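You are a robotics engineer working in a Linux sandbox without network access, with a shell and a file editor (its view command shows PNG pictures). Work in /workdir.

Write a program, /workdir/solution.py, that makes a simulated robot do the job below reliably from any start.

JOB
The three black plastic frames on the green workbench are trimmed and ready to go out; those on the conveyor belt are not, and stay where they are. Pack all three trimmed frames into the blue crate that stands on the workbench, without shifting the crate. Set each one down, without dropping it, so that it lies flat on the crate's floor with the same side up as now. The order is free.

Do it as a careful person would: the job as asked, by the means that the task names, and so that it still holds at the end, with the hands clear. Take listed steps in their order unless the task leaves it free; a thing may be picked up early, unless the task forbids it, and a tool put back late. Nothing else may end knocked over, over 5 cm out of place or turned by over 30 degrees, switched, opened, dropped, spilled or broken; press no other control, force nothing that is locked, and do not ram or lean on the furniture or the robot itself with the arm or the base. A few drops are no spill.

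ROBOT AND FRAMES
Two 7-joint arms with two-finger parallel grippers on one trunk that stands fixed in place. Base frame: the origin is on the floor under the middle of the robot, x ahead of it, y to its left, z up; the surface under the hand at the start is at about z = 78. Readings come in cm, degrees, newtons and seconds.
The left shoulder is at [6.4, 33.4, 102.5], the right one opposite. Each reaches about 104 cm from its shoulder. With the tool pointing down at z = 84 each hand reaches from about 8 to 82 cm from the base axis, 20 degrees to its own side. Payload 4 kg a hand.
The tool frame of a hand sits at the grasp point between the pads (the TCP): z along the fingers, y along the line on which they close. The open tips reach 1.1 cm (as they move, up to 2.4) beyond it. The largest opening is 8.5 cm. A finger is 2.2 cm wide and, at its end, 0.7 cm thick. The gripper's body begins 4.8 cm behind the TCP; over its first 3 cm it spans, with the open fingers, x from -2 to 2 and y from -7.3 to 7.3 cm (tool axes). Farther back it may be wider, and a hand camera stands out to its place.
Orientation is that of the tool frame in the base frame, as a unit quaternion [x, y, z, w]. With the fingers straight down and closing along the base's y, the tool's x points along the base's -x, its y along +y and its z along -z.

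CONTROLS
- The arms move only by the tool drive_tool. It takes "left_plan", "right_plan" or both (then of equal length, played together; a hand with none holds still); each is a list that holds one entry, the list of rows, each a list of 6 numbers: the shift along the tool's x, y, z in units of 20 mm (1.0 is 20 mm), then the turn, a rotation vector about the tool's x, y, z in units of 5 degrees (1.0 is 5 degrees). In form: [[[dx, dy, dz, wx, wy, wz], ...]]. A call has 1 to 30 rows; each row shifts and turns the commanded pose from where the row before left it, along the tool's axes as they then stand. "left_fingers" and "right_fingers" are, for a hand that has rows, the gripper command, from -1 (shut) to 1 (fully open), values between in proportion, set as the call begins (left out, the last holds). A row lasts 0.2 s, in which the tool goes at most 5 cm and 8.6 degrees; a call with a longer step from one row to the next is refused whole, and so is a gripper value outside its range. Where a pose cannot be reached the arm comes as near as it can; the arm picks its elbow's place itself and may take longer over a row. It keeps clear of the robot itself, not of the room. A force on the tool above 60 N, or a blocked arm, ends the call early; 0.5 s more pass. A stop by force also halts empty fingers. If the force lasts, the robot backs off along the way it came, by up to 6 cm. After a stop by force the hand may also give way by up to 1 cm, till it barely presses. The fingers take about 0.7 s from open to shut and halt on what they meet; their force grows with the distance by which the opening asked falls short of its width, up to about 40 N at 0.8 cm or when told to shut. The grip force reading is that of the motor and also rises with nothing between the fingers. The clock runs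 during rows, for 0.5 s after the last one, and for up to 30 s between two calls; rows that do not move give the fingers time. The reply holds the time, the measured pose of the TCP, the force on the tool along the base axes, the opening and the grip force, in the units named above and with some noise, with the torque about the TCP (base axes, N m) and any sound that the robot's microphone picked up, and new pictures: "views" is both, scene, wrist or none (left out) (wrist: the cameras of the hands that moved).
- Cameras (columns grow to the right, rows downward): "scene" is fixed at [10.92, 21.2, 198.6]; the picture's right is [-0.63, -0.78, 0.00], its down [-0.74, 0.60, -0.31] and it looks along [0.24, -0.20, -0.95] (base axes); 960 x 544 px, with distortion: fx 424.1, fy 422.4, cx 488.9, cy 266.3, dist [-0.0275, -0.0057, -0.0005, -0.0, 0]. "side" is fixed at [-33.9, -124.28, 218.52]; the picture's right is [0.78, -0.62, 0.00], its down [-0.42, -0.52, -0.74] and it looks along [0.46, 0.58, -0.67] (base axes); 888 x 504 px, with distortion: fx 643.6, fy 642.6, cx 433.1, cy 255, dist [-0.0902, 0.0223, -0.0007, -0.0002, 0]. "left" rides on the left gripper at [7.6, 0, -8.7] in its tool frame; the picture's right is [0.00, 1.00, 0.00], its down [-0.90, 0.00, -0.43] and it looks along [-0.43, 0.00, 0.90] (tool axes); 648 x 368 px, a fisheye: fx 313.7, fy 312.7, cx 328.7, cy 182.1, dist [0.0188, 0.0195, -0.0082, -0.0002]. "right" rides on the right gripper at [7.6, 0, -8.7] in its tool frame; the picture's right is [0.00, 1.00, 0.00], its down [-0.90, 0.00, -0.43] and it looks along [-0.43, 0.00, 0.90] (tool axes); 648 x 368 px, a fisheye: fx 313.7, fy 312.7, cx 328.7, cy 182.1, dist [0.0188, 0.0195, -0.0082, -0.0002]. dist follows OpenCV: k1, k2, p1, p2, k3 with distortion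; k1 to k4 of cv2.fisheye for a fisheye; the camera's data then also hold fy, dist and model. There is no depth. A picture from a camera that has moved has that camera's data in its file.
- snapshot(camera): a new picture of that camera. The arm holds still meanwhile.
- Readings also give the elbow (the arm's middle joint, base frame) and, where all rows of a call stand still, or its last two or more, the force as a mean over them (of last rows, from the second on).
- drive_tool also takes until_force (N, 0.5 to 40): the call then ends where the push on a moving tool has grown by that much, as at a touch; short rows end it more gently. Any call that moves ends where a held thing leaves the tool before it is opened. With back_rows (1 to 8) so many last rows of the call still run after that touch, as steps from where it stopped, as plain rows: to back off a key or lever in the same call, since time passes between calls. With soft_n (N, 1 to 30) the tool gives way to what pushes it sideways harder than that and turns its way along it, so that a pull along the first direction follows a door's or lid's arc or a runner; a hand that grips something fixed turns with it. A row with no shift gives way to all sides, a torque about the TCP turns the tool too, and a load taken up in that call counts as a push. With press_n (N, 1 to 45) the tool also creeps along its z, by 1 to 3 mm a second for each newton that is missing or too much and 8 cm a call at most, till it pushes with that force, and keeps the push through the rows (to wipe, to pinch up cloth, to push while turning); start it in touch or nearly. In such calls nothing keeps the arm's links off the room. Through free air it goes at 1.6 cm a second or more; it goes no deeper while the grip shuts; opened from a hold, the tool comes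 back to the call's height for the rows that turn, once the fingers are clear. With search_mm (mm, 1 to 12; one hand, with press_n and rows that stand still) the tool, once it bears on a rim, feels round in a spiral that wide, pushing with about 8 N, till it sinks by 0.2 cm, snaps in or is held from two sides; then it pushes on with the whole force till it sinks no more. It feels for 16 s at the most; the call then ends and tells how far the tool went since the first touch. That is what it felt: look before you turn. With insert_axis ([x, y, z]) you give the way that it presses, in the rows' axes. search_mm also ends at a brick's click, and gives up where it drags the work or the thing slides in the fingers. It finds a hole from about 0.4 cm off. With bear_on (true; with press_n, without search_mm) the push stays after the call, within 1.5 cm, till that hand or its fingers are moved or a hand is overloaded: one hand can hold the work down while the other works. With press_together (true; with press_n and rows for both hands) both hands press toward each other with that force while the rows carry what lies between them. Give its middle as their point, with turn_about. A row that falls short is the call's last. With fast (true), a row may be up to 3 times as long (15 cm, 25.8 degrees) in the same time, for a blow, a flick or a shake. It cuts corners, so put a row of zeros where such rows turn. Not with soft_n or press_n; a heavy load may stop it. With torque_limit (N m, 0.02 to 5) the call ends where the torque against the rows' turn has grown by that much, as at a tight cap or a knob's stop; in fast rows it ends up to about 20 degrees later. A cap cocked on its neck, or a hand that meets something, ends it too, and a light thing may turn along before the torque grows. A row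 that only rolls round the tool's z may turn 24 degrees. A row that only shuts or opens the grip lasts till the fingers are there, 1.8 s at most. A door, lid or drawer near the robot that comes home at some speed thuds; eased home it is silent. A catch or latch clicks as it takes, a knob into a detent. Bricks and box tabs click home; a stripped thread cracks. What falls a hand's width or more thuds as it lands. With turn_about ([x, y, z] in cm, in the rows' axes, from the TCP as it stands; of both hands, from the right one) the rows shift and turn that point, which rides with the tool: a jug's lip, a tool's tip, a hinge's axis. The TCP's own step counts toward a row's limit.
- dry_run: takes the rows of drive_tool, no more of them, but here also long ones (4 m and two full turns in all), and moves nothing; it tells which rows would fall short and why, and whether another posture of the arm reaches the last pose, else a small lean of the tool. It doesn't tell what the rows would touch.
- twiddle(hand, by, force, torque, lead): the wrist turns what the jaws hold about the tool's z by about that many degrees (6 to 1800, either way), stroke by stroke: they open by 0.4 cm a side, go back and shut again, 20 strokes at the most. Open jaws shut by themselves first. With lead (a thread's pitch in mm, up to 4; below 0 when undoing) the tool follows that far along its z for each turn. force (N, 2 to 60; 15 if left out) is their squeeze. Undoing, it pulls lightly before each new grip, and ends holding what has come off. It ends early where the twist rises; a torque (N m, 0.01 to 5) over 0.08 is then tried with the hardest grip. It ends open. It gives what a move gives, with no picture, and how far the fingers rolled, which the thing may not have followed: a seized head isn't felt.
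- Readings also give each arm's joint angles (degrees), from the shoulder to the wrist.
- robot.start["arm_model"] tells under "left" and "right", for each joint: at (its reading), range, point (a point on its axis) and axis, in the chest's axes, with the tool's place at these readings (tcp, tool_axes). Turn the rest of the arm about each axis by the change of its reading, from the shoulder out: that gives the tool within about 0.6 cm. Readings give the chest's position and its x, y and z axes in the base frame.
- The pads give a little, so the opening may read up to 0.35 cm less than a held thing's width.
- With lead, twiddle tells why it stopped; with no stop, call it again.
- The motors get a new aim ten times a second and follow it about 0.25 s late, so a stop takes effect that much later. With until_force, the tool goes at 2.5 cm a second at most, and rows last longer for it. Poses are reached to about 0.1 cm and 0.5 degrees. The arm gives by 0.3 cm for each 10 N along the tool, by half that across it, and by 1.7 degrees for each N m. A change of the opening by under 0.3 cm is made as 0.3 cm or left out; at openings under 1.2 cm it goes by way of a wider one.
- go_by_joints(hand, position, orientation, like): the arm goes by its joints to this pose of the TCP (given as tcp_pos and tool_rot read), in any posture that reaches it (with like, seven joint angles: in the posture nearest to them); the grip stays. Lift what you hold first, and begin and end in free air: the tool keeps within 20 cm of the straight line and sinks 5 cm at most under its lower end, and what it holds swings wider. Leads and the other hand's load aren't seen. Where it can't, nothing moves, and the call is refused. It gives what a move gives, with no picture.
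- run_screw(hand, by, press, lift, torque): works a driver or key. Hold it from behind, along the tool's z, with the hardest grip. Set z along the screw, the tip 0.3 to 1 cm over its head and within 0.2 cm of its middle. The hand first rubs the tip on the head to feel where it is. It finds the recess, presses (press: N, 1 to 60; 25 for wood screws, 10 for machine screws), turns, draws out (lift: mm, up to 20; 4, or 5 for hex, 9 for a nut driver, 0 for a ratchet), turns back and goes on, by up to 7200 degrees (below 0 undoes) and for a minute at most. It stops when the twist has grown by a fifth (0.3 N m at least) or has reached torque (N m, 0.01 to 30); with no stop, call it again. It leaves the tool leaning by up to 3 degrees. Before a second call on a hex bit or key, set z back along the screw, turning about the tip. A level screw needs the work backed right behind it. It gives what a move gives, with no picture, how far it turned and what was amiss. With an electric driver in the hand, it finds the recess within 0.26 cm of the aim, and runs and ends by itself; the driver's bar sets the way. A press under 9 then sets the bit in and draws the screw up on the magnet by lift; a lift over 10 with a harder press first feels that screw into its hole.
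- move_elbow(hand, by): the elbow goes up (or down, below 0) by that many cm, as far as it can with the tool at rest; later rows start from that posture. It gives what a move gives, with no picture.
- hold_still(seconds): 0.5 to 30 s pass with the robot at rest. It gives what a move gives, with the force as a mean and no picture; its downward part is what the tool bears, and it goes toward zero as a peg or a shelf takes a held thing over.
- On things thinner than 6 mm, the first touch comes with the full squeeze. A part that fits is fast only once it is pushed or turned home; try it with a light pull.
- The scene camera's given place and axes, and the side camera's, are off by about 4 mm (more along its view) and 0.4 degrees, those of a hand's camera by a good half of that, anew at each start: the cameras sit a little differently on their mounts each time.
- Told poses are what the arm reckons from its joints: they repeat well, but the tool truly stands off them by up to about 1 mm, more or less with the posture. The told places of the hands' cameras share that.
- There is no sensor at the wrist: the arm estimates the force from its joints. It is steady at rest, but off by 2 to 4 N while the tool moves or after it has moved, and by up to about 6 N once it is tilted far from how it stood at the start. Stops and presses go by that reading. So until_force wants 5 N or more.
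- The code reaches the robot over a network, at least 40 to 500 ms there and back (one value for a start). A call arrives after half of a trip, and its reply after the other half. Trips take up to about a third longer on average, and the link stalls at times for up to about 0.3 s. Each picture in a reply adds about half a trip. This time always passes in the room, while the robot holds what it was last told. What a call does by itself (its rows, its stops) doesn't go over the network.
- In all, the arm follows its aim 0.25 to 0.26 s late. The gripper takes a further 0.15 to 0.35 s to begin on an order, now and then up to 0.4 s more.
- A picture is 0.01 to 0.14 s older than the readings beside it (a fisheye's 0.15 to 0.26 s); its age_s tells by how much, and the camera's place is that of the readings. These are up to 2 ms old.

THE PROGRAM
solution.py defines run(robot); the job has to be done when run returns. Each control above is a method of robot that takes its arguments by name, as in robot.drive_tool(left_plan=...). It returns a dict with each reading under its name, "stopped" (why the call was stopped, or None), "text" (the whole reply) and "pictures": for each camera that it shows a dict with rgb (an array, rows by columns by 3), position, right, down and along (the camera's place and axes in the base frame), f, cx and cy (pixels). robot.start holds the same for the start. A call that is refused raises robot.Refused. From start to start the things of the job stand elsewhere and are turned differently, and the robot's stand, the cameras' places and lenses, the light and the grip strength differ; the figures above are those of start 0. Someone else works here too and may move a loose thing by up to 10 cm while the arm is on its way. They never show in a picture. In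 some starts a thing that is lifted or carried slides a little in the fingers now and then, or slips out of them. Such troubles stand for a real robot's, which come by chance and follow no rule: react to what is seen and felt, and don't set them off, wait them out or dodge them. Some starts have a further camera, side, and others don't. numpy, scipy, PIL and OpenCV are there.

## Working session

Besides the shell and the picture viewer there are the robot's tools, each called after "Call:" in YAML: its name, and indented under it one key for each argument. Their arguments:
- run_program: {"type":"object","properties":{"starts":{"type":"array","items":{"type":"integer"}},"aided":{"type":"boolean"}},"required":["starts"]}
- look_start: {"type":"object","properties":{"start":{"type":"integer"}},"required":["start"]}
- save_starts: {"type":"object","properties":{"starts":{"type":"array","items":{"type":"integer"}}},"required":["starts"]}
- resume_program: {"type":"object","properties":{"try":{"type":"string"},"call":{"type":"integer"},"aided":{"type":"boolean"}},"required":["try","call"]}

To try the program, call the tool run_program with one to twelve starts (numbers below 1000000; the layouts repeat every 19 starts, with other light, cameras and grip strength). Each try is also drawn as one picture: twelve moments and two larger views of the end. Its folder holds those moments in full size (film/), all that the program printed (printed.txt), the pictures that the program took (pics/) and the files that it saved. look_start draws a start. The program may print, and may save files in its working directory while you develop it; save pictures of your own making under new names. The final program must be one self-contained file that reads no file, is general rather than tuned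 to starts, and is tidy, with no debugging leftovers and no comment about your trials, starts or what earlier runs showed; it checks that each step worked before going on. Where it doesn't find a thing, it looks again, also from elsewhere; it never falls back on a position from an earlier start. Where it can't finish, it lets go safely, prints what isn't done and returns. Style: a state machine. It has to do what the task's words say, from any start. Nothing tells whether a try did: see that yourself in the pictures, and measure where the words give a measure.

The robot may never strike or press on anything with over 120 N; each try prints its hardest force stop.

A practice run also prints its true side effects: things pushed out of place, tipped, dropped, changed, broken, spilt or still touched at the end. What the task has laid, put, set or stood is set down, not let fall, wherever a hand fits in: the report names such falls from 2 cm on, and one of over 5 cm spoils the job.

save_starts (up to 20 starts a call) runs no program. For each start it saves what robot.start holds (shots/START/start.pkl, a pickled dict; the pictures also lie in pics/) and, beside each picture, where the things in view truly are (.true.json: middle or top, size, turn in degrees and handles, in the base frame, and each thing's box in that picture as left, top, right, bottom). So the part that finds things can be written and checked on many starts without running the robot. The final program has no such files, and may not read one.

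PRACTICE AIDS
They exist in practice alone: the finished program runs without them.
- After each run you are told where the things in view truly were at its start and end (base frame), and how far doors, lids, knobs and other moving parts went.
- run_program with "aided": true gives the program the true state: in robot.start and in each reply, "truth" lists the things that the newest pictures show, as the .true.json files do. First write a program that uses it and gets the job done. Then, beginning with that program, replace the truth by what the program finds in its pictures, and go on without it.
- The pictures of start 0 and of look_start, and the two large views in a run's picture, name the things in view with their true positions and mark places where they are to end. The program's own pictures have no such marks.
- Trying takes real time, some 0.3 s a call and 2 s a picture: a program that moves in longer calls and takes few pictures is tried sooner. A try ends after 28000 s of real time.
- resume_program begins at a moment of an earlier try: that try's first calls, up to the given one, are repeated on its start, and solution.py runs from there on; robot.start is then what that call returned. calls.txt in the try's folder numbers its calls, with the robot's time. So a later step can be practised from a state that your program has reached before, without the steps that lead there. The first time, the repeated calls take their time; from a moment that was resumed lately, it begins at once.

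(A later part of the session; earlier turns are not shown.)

View /workdir/dev/scenes_a.png

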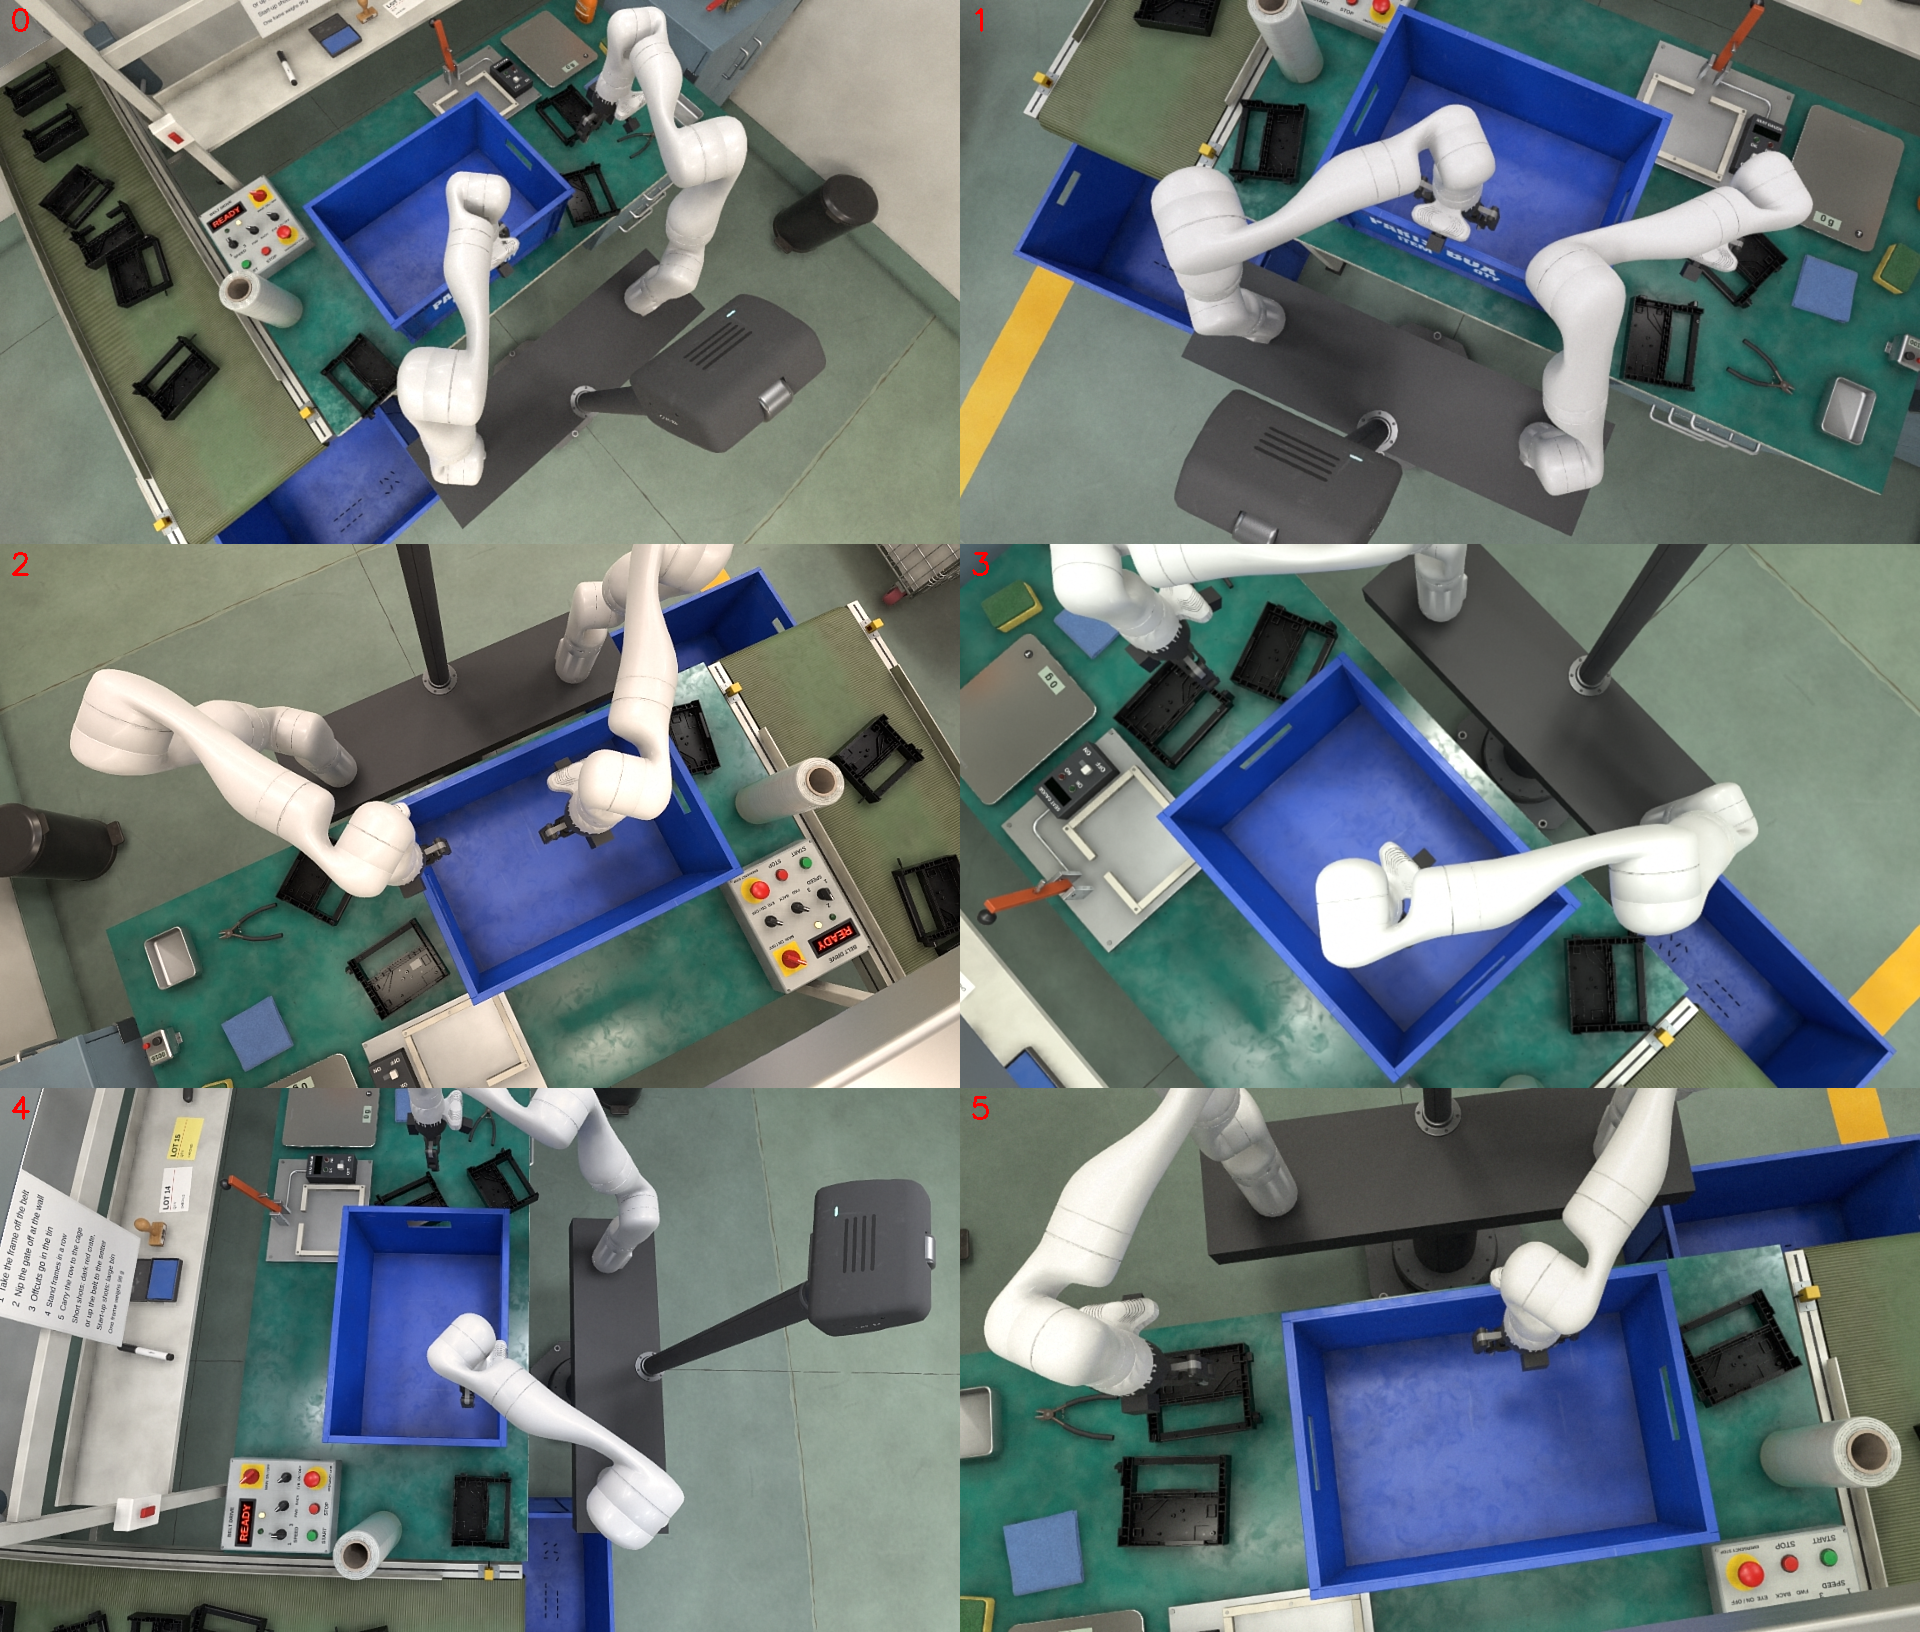

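View /workdir/dev/r0.png

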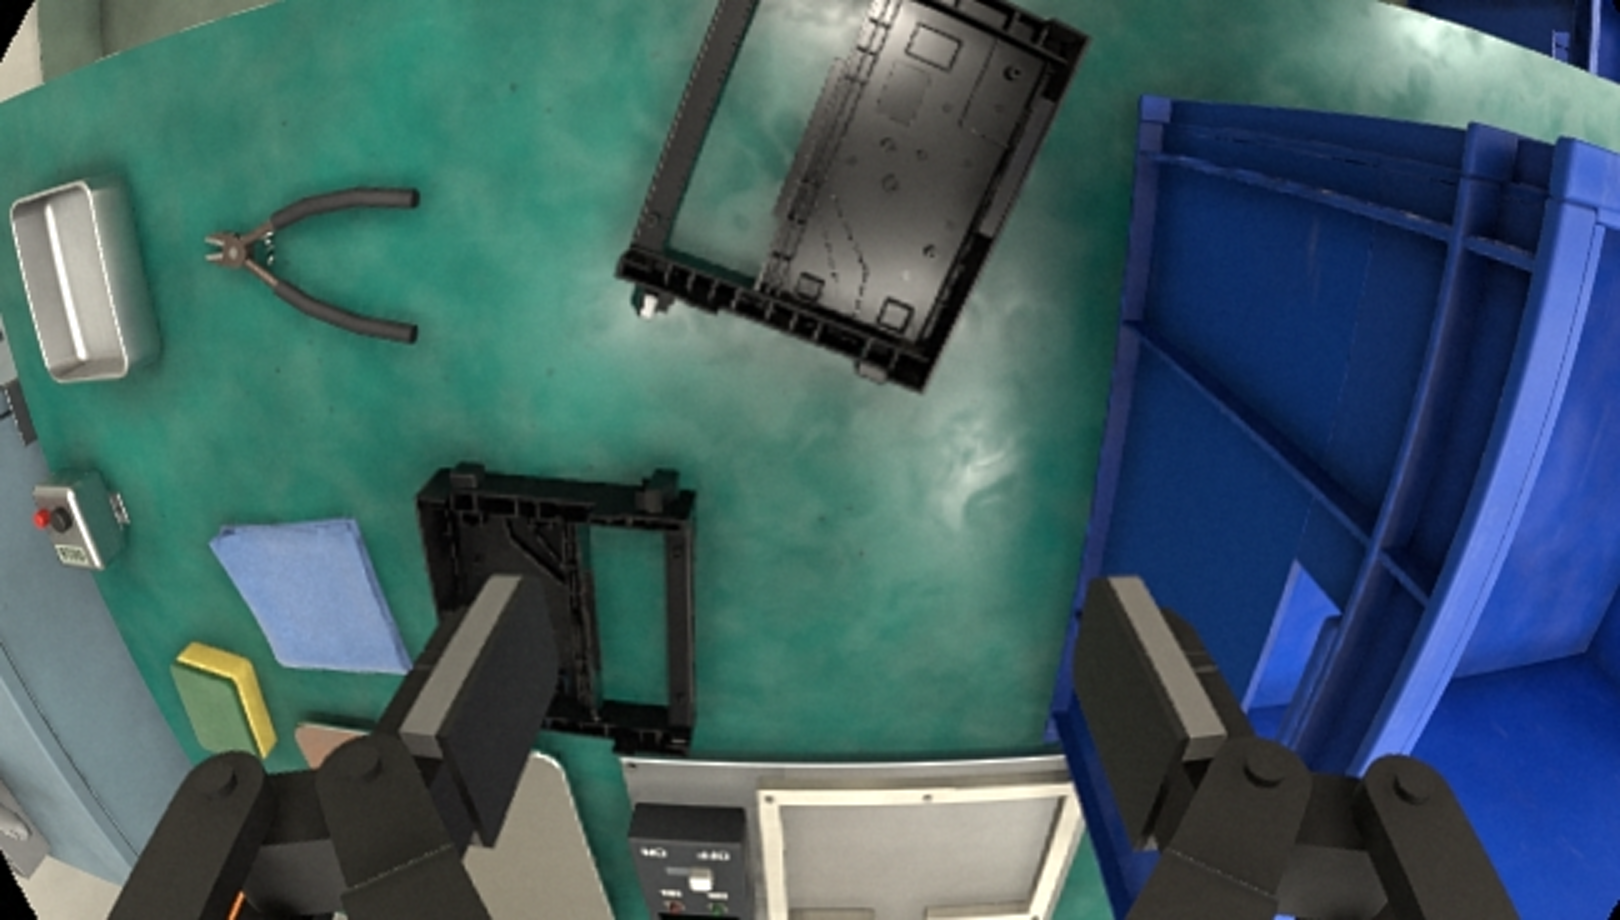

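View /workdir/dev/scenes_b.png

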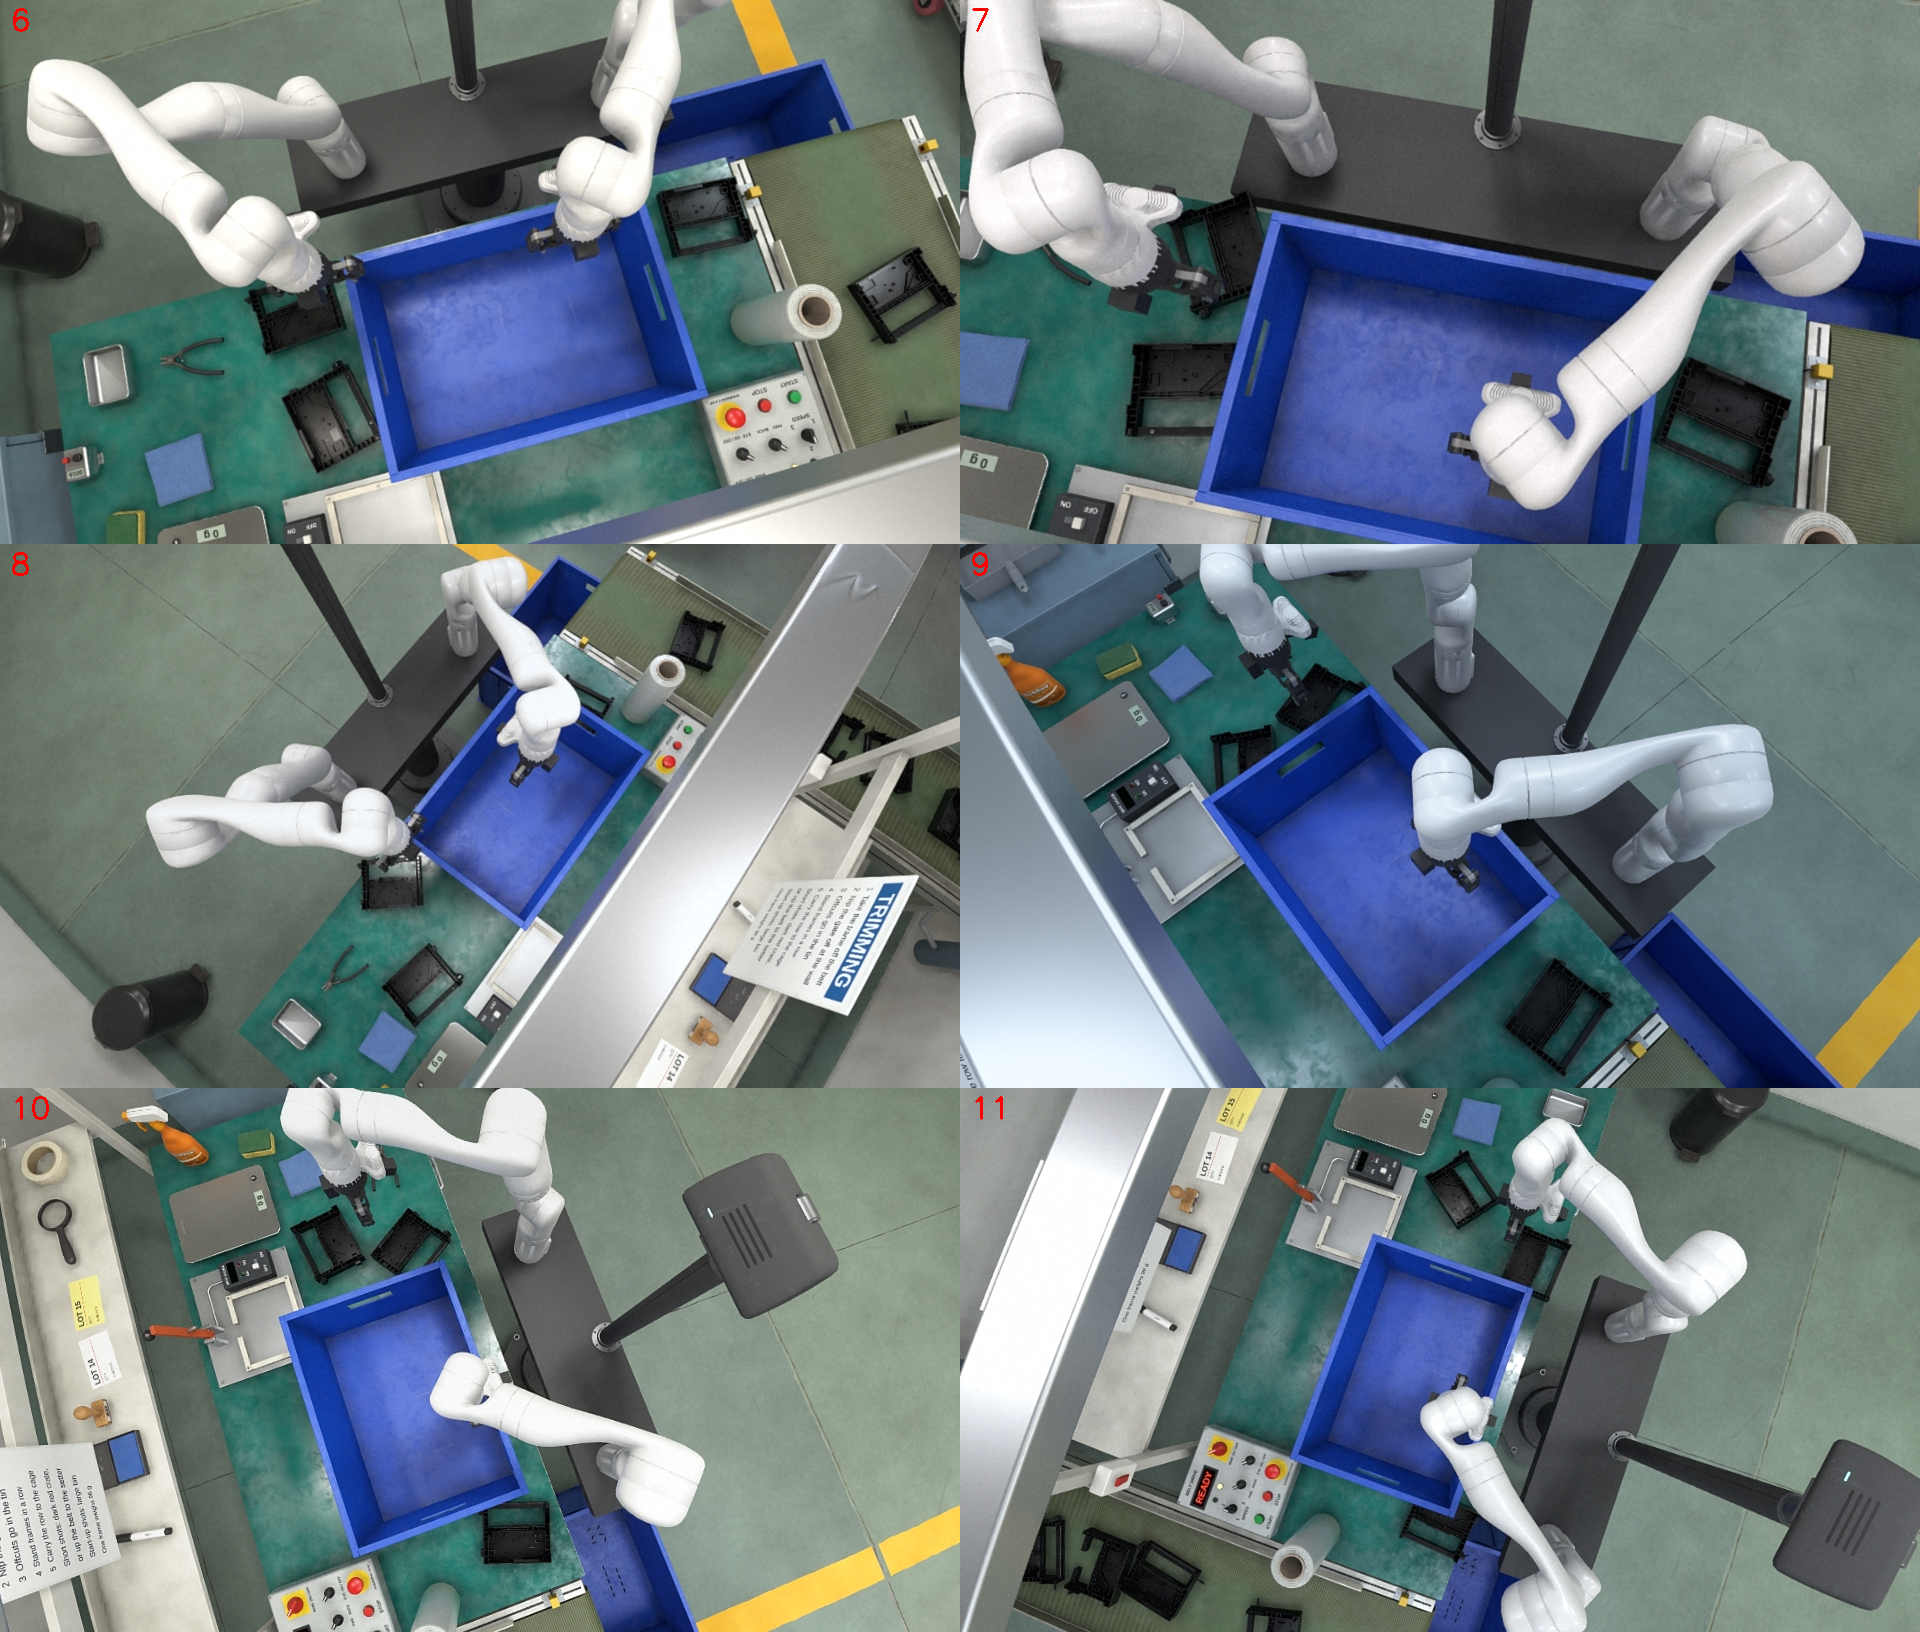

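View /workdir/dev/scenes_c.png

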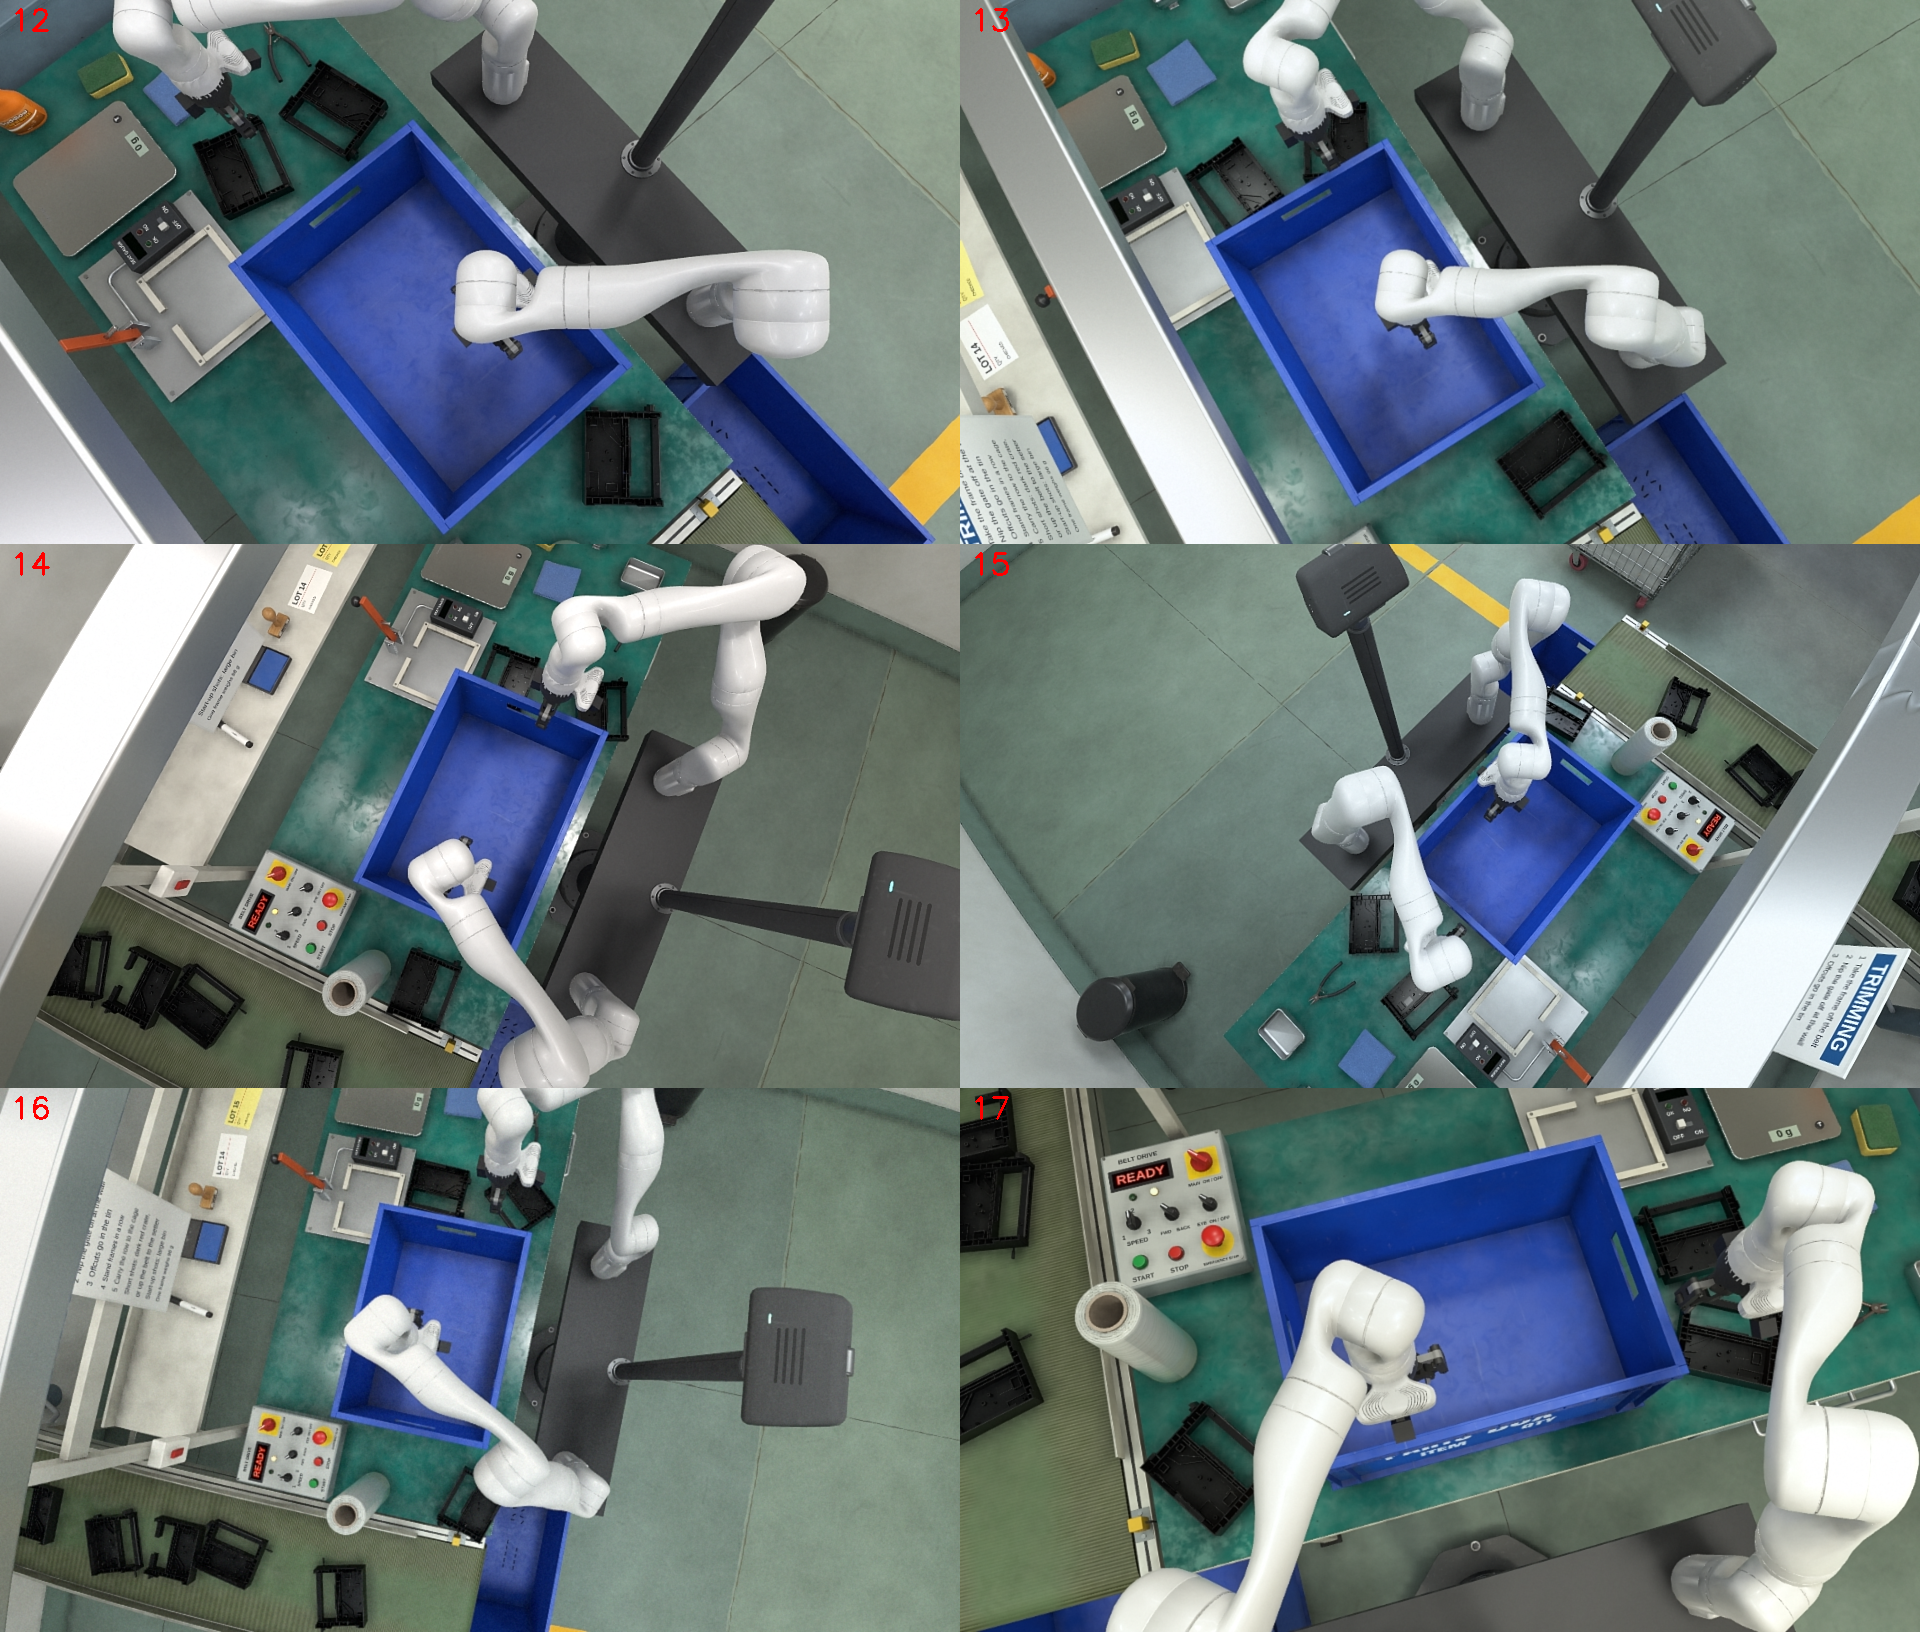

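```bash
cd /workdir; cat > dev/lib.py <<'EOF'
import numpy as np, cv2, pickle
from scipy.spatial.transform import Rotation as Rot

def down_rot(yaw, tilt=0.0):
    """fingers down; tool x points along base direction yaw+180."""
    R = Rot.from_euler('z', yaw, degrees=True).as_matrix() @ np.diag([-1., 1., -1.])
    return R @ Rot.from_euler('y', tilt, degrees=True).as_matrix()

class Bot:
    def __init__(s, robot):
        s.r = robot; s.last = robot.start; s.log = []
    def pose(s, h):
        return np.array(s.last[h+'_tcp_pos'], float), Rot.from_quat(s.last[h+'_tool_rot']).as_matrix()
    def rows(s, h, p1, R1, step=4.0, turn=7.0):
        p0, R0 = s.pose(h)
        rv = Rot.from_matrix(R0.T @ R1).as_rotvec()
        n = int(max(1, np.ceil(np.linalg.norm(np.array(p1)-p0)/step), np.ceil(np.degrees(np.linalg.norm(rv))/turn)))
        out = []; R = R0
        for i in range(n):
            d = R.T @ (np.array(p1)-p0)/n
            out.append([*map(float, d/2), *map(float, np.degrees(rv)/n/5)])
            R = R @ Rot.from_rotvec(rv/n).as_matrix()
        return out
    def move(s, h, p1, R1=None, step=4.0, turn=7.0, fingers=None, **kw):
        if R1 is None: R1 = s.pose(h)[1]
        rows = s.rows(h, p1, R1, step, turn)
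        for i in range(0, len(rows), 30):
            a = {h+'_plan': [rows[i:i+30]]}
            if fingers is not None: a[h+'_fingers'] = fingers
            s.last = s.r.drive_tool(**a, **kw)
            if s.last['stopped']: break
        return s.last
    def grip(s, h, v, n=1):
        s.last = s.r.drive_tool(**{h+'_plan': [[[0]*6]*n], h+'_fingers': v}); return s.last
    def snap(s, cam, tag=''):
        r = s.r.snapshot(camera=cam)
        s.log.append(dict(tag=tag, cam=cam, pic=r['pictures'][cam], truth=r.get('truth'), read={k: v for k, v in r.items() if k not in ('pictures', 'truth')}))
        return r
    def save(s):
        pickle.dump(s.log, open('log.pkl', 'wb'))
EOF
cat > dev/explore1.py <<'EOF'

def run(robot):
    b = Bot(robot)
    print(robot.start['truth'])
    h = 'right'
    c = np.array([40.8, -42.0, 79.8])
    c = np.array([65.3, -57.6, 79.8])
    # views around the frame
    for yaw, tilt, dist in [(0, -25, 22), (0, -25, 17), (0, 0, 18), (0, 20, 20), (60, 0, 18), (85, 15, 20), (-20, 10, 20), (-90, 0, 18)]:
        R = down_rot(yaw, tilt)
        look = R @ np.array([-0.25, 0, 0.968])
        cam = c - look*dist
        p = cam - R @ np.array([7.6, 0, -8.7])
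        p[2] = max(p[2], 86)
        r = b.move(h, p, R)
        print(yaw, tilt, np.round(p, 1), r['text'])
        b.snap(h, 'view')
    b.move(h, [60, -55, 100], down_rot(0))
    b.snap('side'); b.snap('scene')
    b.save()
EOF
cat dev/lib.py dev/explore1.py > solution.py
```

```text
(no output)
```

Call:
run_program:
  starts: [0]
  aided: true

```text
start 0: the program ran to its end; ended at 20 s after 19 calls; force stops 0; side effects: none; picture: runs/002_start0/film.png
truly, at the start (base frame, cm): plastic frame middle [65.3, -57.6, 79.8], turned -5.0 degrees; blue crate top [57.0, 0.0, 78.6], turned -90.0 degrees; plastic frame middle [40.8, -42.0, 79.8], turned 158.0 degrees; plastic frame middle [37.8, 43.1, 79.8], turned 9.0 degrees; blue crate middle [57.0, 0.0, 90.5], turned -90.0 degrees; sprue nippers middle [42.2, -70.2, 78.5], turned -90.0 degrees; black nipper handle middle [46.4, -69.9, 78.5], turned to 20.0 degrees (shut 0.0, open 20.0)
truly, at the end (base frame, cm): plastic frame middle [65.3, -57.6, 79.8], turned -5.0 degrees; blue crate top [57.0, 0.0, 78.6], turned -90.0 degrees; plastic frame middle [40.8, -42.0, 79.8], turned 158.0 degrees; plastic frame middle [37.8, 43.1, 79.8], turned 9.0 degrees; blue crate middle [57.0, 0.0, 90.5], turned -90.0 degrees; black nipper handle middle [46.4, -69.9, 78.5], turned to 20.0 degrees (shut 0.0, open 20.0); gauge switch middle [86.0, -51.2, 83.3], slid to 0.0 (shut 0.0, open 1.8); blue wiping cloth middle [66.5, -77.0, 78.3], its own corners [[60.1, -71.3, 78.1], [60.0, -71.9, 78.3], [60.3, -71.9, 78.4], [60.6, -71.4, 78.6]], 27% lying open; sprue nippers middle [42.2, -70.2, 78.5], turned -90.0 degrees; kitchen scale tare button middle [80.7, -79.4, 79.9], slid to -0.0 (shut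 0.0, open 0.2); top drawer middle [47.6, -72.5, 65.0], slid to 0.0 (shut 0.0, open 38.0); kitchen scale middle [92.0, -72.0, 78.9], turned -90.0 degrees; offcut tin middle [43.0, -88.0, 79.7], turned -90.0 degrees; sponge middle [77.0, -90.0, 79.6]; count key middle [58.7, -95.9, 82.4], slid to -0.0 (shut 0.0, open 0.5)
truly, parts that move: black nipper handle turns from 0 (shut) to 20 (open) degrees: 20 at the start, 20 to 20 on the way, 20 at the end; gauge switch slides from 0 (shut) to 18 (open) mm: 0 at the start, 0 to 0 on the way, 0 at the end; kitchen scale tare button slides from 0 (shut) to 2 (open) mm: -0 at the start, -0 to -0 on the way, -0 at the end; top drawer slides from 0 (shut) to 380 (open) mm: 0 at the start, 0 to 0 on the way, 0 at the end; count key slides from 0 (shut) to 5 (open) mm: -0 at the start, -0 to -0 on the way, -0 at the end; zero key slides from 0 (shut) to 5 (open) mm: -0 at the start, -0 to -0 on the way, -0 at the end; gauge arm turns from 0 (shut) to 108 (open) degrees: 108 at the start, 108 to 108 on the way, 108 at the end
t_gripper_force: 0.0
left_joint angles: [42.0, 18.8, -3.3, 83.0, 1.1, 78.2, 134.6]
left_elbow: [16.41, 24.31, 142.29]
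right_tcp_pos: [65.82, -52.35, 89.57]
right_tool_rot: [-0.669, 0.731, -0.09, -0.096]
right_wrist_force: [1.3, -1.0, 1.2]
right_wrist_torque: [0.23, 0.19, -0.13]
right_finger_gap: 8.52
right_gripper_force: 0.1
right_joint angles: [9.2, 54.7, 47.9, 61.7, -24.2, 71.2, -66.2]
right_elbow: [40.3, -28.19, 126.39]
right joints allow a turn about the tool's z of: [120.0, -280.0]
chest position: [-0.0, 0.01, 102.5]
chest axes: [[1.0, 0.0, 0.0], [0.0, 1.0, -0.0001], [0.0, 0.0001, 1.0]]
-20 10 [ 69.4 -59.1  89.8] time_s: 15.0
left_tcp_pos: [37.58, 1.98, 104.94]
left_tool_rot: [0.0, 1.0, 0.0, 0.0]
left_wrist_force: [-0.1, -0.7, 0.4]
left_wrist_torque: [0.24, 0.1, 0.06]
left_finger_gap: 8.52
left_gripper_force: 0.2
left_joint angles: [42.0, 18.8, -3.3, 83.0, 1.1, 78.2, 134.6]
left_elbow: [16.41, 24.31, 142.29]
right_tcp_pos: [68.16, -57.03, 89.57]
right_tool_rot: [-0.102, 0.99, -0.021, -0.096]
right_wrist_force: [2.4, -2.5, 2.1]
right_wrist_torque: [0.47, 0.36, -0.1]
right_finger_gap: 8.52
right_gripper_force: 0.0
right_joint angles: [-17.1, 75.0, 53.2, 2.0, -45.5, 112.7, -147.2]
right_elbow: [44.7, -45.69, 112.9]
right hand out of reach, approached as far as the arm can: row 12 (row 12: joint 4 at its end (1 is at the shoulder); short by 0.5 cm and 6.0 degrees)
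right joints allow a turn about the tool's z of: [30.0, -320.0]
chest position: [-0.0, -0.0, 102.5]
chest axes: [[1.0, 0.0, 0.0], [0.0, 1.0, 0.0], [0.0, 0.0, 1.0]]
-90 0 [ 65.3 -60.7  88.5] time_s: 17.9
left_tcp_pos: [37.58, 1.99, 104.94]
left_tool_rot: [0.0, 1.0, 0.0, 0.0]
left_wrist_force: [0.0, -0.6, 0.3]
left_wrist_torque: [0.23, 0.12, 0.04]
left_finger_gap: 8.52
left_gripper_force: 0.0
left_joint angles: [42.0, 18.8, -3.3, 83.0, 1.1, 78.2, 134.6]
left_elbow: [16.39, 24.39, 142.31]
right_tcp_pos: [66.8, -58.66, 89.04]
right_tool_rot: [0.3, 0.952, -0.013, -0.055]
right_wrist_force: [3.0, -2.0, -1.3]
right_wrist_torque: [0.38, 0.47, -0.06]
right_finger_gap: 8.52
right_gripper_force: 0.2
right_joint angles: [-8.2, 76.0, 96.8, 29.2, -85.0, 110.9, -175.4]
right_elbow: [46.4, -40.08, 112.0]
right hand out of reach, approached as far as the arm can: row 8 (row 8: joint 7 at its end (1 is at the shoulder); short by 0.2 cm and 6.0 degrees)
right joints allow a turn about the tool's z of: [0.0, -350.0]
chest position: [-0.0, -0.0, 102.5]
chest axes: [[1.0, 0.0, 0.0], [0.0, 1.0, 0.0], [0.0, 0.0, 1.0]]
```

```bash
cd /workdir; ls runs/002_start0 runs/002_start0/pics; cat runs/002_start0/calls.txt; grep -E "tcp_pos|joint angles|reach|time_s" runs/002_start0/printed.txt | grep -v left_ | cut -c1-250; python3 -c "
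import pickle,cv2,numpy as np
L=pickle.load(open('runs/002_start0/log.pkl','rb'))
ims=[cv2.resize(l['pic']['rgb'][...,::-1],None,fx=1.5,fy=1.5,interpolation=cv2.INTER_CUBIC) for l in L[:8]]
lut=(255*(np.arange(256)/255)**0.55).astype(np.uint8)
ims=[lut[i] for i in ims]
cv2.imwrite('dev/m1.png',np.vstack([np.hstack(ims[i:i+2]) for i in (0,2)]))
cv2.imwrite('dev/m2.png',np.vstack([np.hstack(ims[i:i+2]) for i in (4,6)]))
print(L[0]['truth'])
"
```

```text
runs/002_start0:
calls.txt
film
film.png
log.pkl
pics
printed.txt
solution.py

runs/002_start0/pics:
000_left.json
000_left.png
000_right.json
000_right.png
000_scene.json
000_scene.png
000_side.json
000_side.png
002_right.json
002_right.png
004_right.json
004_right.png
006_right.json
006_right.png
009_right.json
009_right.png
011_right.json
011_right.png
014_right.json
014_right.png
016_right.json
016_right.png
019_right.json
019_right.png
021_side.json
021_side.png
022_scene.json
022_scene.png
1 2.1 s drive_tool
2 2.2 s snapshot
3 3.2 s drive_tool
4 3.4 s snapshot
5 4.9 s drive_tool
6 5.0 s snapshot
7 6.6 s drive_tool
8 6.7 s snapshot
9 9.5 s drive_tool
10 9.6 s snapshot
11 11.2 s drive_tool
12 11.3 s snapshot
13 15.0 s drive_tool
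14 15.1 s snapshot
15 17.9 s drive_tool
16 18.0 s snapshot
17 19.9 s drive_tool
18 20.0 s snapshot
19 20.1 s snapshot
0 -25 [ 61.9 -57.6  92.1] time_s: 2.1
right_tcp_pos: [61.91, -57.6, 92.1]
right_joint angles: [-6.4, 37.3, 38.5, 90.7, -51.6, 48.4, -112.8]
0 -25 [ 65.1 -57.6  88.2] time_s: 3.2
right_tcp_pos: [65.03, -57.58, 88.17]
right_joint angles: [-7.4, 42.8, 35.6, 88.3, -56.0, 44.7, -111.7]
0 0 [ 68.4 -57.6  88.5] time_s: 4.9
right_tcp_pos: [68.41, -57.56, 88.64]
right_joint angles: [-8.8, 61.9, 44.3, 41.1, -37.9, 86.4, -143.7]
0 20 [ 71.4 -57.6  88.9] time_s: 6.6
right_tcp_pos: [69.46, -57.57, 88.69]
right_joint angles: [-19.3, 75.4, 43.4, 2.1, -40.4, 109.6, -158.5]
right hand out of reach, approached as far as the arm can: row 2 (row 2: joint 4 at its end (1 is at the shoulder); short by 1.0 cm and 6.0 degrees)
60 0 [ 66.8 -54.9  88.5] time_s: 9.5
right_tcp_pos: [66.79, -54.88, 88.52]
right_joint angles: [-4.3, 58.6, 44.9, 50.4, -37.4, 82.7, -82.0]
85 15 [ 65.8 -52.3  89.4] time_s: 11.2
right_tcp_pos: [65.82, -52.35, 89.57]
right_joint angles: [9.2, 54.7, 47.9, 61.7, -24.2, 71.2, -66.2]
-20 10 [ 69.4 -59.1  89.8] time_s: 15.0
right_tcp_pos: [68.16, -57.03, 89.57]
right_joint angles: [-17.1, 75.0, 53.2, 2.0, -45.5, 112.7, -147.2]
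right hand out of reach, approached as far as the arm can: row 12 (row 12: joint 4 at its end (1 is at the shoulder); short by 0.5 cm and 6.0 degrees)
-90 0 [ 65.3 -60.7  88.5] time_s: 17.9
right_tcp_pos: [66.8, -58.66, 89.04]
right_joint angles: [-8.2, 76.0, 96.8, 29.2, -85.0, 110.9, -175.4]
right hand out of reach, approached as far as the arm can: row 8 (row 8: joint 7 at its end (1 is at the shoulder); short by 0.2 cm and 6.0 degrees)
[{'name': 'plastic frame', 'centre': [65.3, -57.6, 79.8], 'size': [19.0, 15.0, 3.6], 'yaw': -5.0, 'tilt': 0, 'foot_top_z': [78.0, 81.6]}, {'name': 'blue crate', 'top': [57.0, 0.0, 78.6], 'size': [48.0, 32.0], 'yaw': -90.0}, {'name': 'plastic frame', 'centre': [40.8, -42.0, 79.8], 'size': [19.0, 15.0, 3.6], 'yaw': 158.0, 'tilt': 0, 'foot_top_z': [78.0, 81.6]}, {'name': 'plastic frame', 'centre': [37.8, 43.1, 79.8], 'size': [19.0, 15.0, 3.6], 'yaw': 9.0, 'tilt': 0, 'foot_top_z': [78.0, 81.6]}, {'name': 'blue wiping cloth', 'centre': [66.5, -77.0, 78.3], 'corners': [[72.9, -82.6, 78.2], [72.2, -70.7, 78.1], [60.1, -71.3, 78.1], [61.0, -83.3, 78.1]], 'top_z': 80.0, 'own_corners': [[60.1, -71.3, 78.1], [60.0, -71.9, 78.3], [60.3, -71.9, 78.4], [60.6, -71.4, 78.6]], 'lies_open': 0.27}, {'name': 'black nipper handle', 'centre': [46.4, -69.9, 78.5], 'moves': 'turns', 'axis': [0.0, 0.0, -1.0], 'pivot': [43.0, -75.0, 78.5], 'now': 20.0, 'shut_open': [0.0, 20.0]}, {'name': 'gauge switch', 'centre': [86.0, -51.2, 83.3], 'handles': [[86.0, -51.2, 83.4]], 'moves': 'slides', 'axis': [0.0, -1.0, 0.0], 'now': 0.0, 'shut_open': [0.0, 1.8]}, {'name': 'blue crate', 'centre': [57.0, 0.0, 90.5], 'size': [56.0, 40.0, 25.0], 'yaw': -90.0, 'tilt': 0, 'foot_top_z': [78.0, 103.0]}, {'name': 'sprue nippers', 'centre': [42.2, -70.2, 78.5], 'size': [15.0, 3.5, 1.3],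 'yaw': -90.0, 'tilt': 0, 'foot_top_z': [77.9, 79.1]}, {'name': 'kitchen scale tare button', 'centre': [80.7, -79.4, 79.9], 'handles': [[80.7, -79.4, 80.1]], 'moves': 'slides', 'axis': [0.0, 0.0, -1.0], 'now': -0.0, 'shut_open': [0.0, 0.2]}, {'name': 'top drawer', 'centre': [47.6, -72.5, 65.0], 'handles': [[28.1, -72.5, 66.2]], 'moves': 'slides', 'axis': [-1.0, 0.0, 0.0], 'now': 0.0, 'shut_open': [0.0, 38.0]}, {'name': 'kitchen scale', 'centre': [92.0, -72.0, 78.9], 'size': [23.0, 29.0, 1.8], 'yaw': -90.0, 'tilt': 0, 'foot_top_z': [78.0, 79.8]}, {'name': 'sponge', 'centre': [77.0, -90.0, 79.6], 'corners': [[81.9, -87.8, 78.3], [73.1, -86.3, 78.3], [72.1, -92.2, 79.7], [80.9, -93.7, 80.9]], 'top_z': 81.2}, {'name': 'offcut tin', 'centre': [43.0, -88.0, 79.7], 'size': [9.0, 12.0, 3.5], 'yaw': -90.0, 'tilt': 0, 'foot_top_z': [78.0, 81.5]}, {'name': 'count key', 'centre': [58.7, -95.9, 82.4], 'moves': 'slides', 'axis': [0.0, 0.0, -1.0], 'now': -0.0, 'shut_open': [0.0, 0.5]}, {'name': 'zero key', 'centre': [58.7, -98.4, 82.4], 'moves': 'slides', 'axis': [0.0, 0.0, -1.0], 'now': -0.0, 'shut_open': [0.0, 0.5]}]
```

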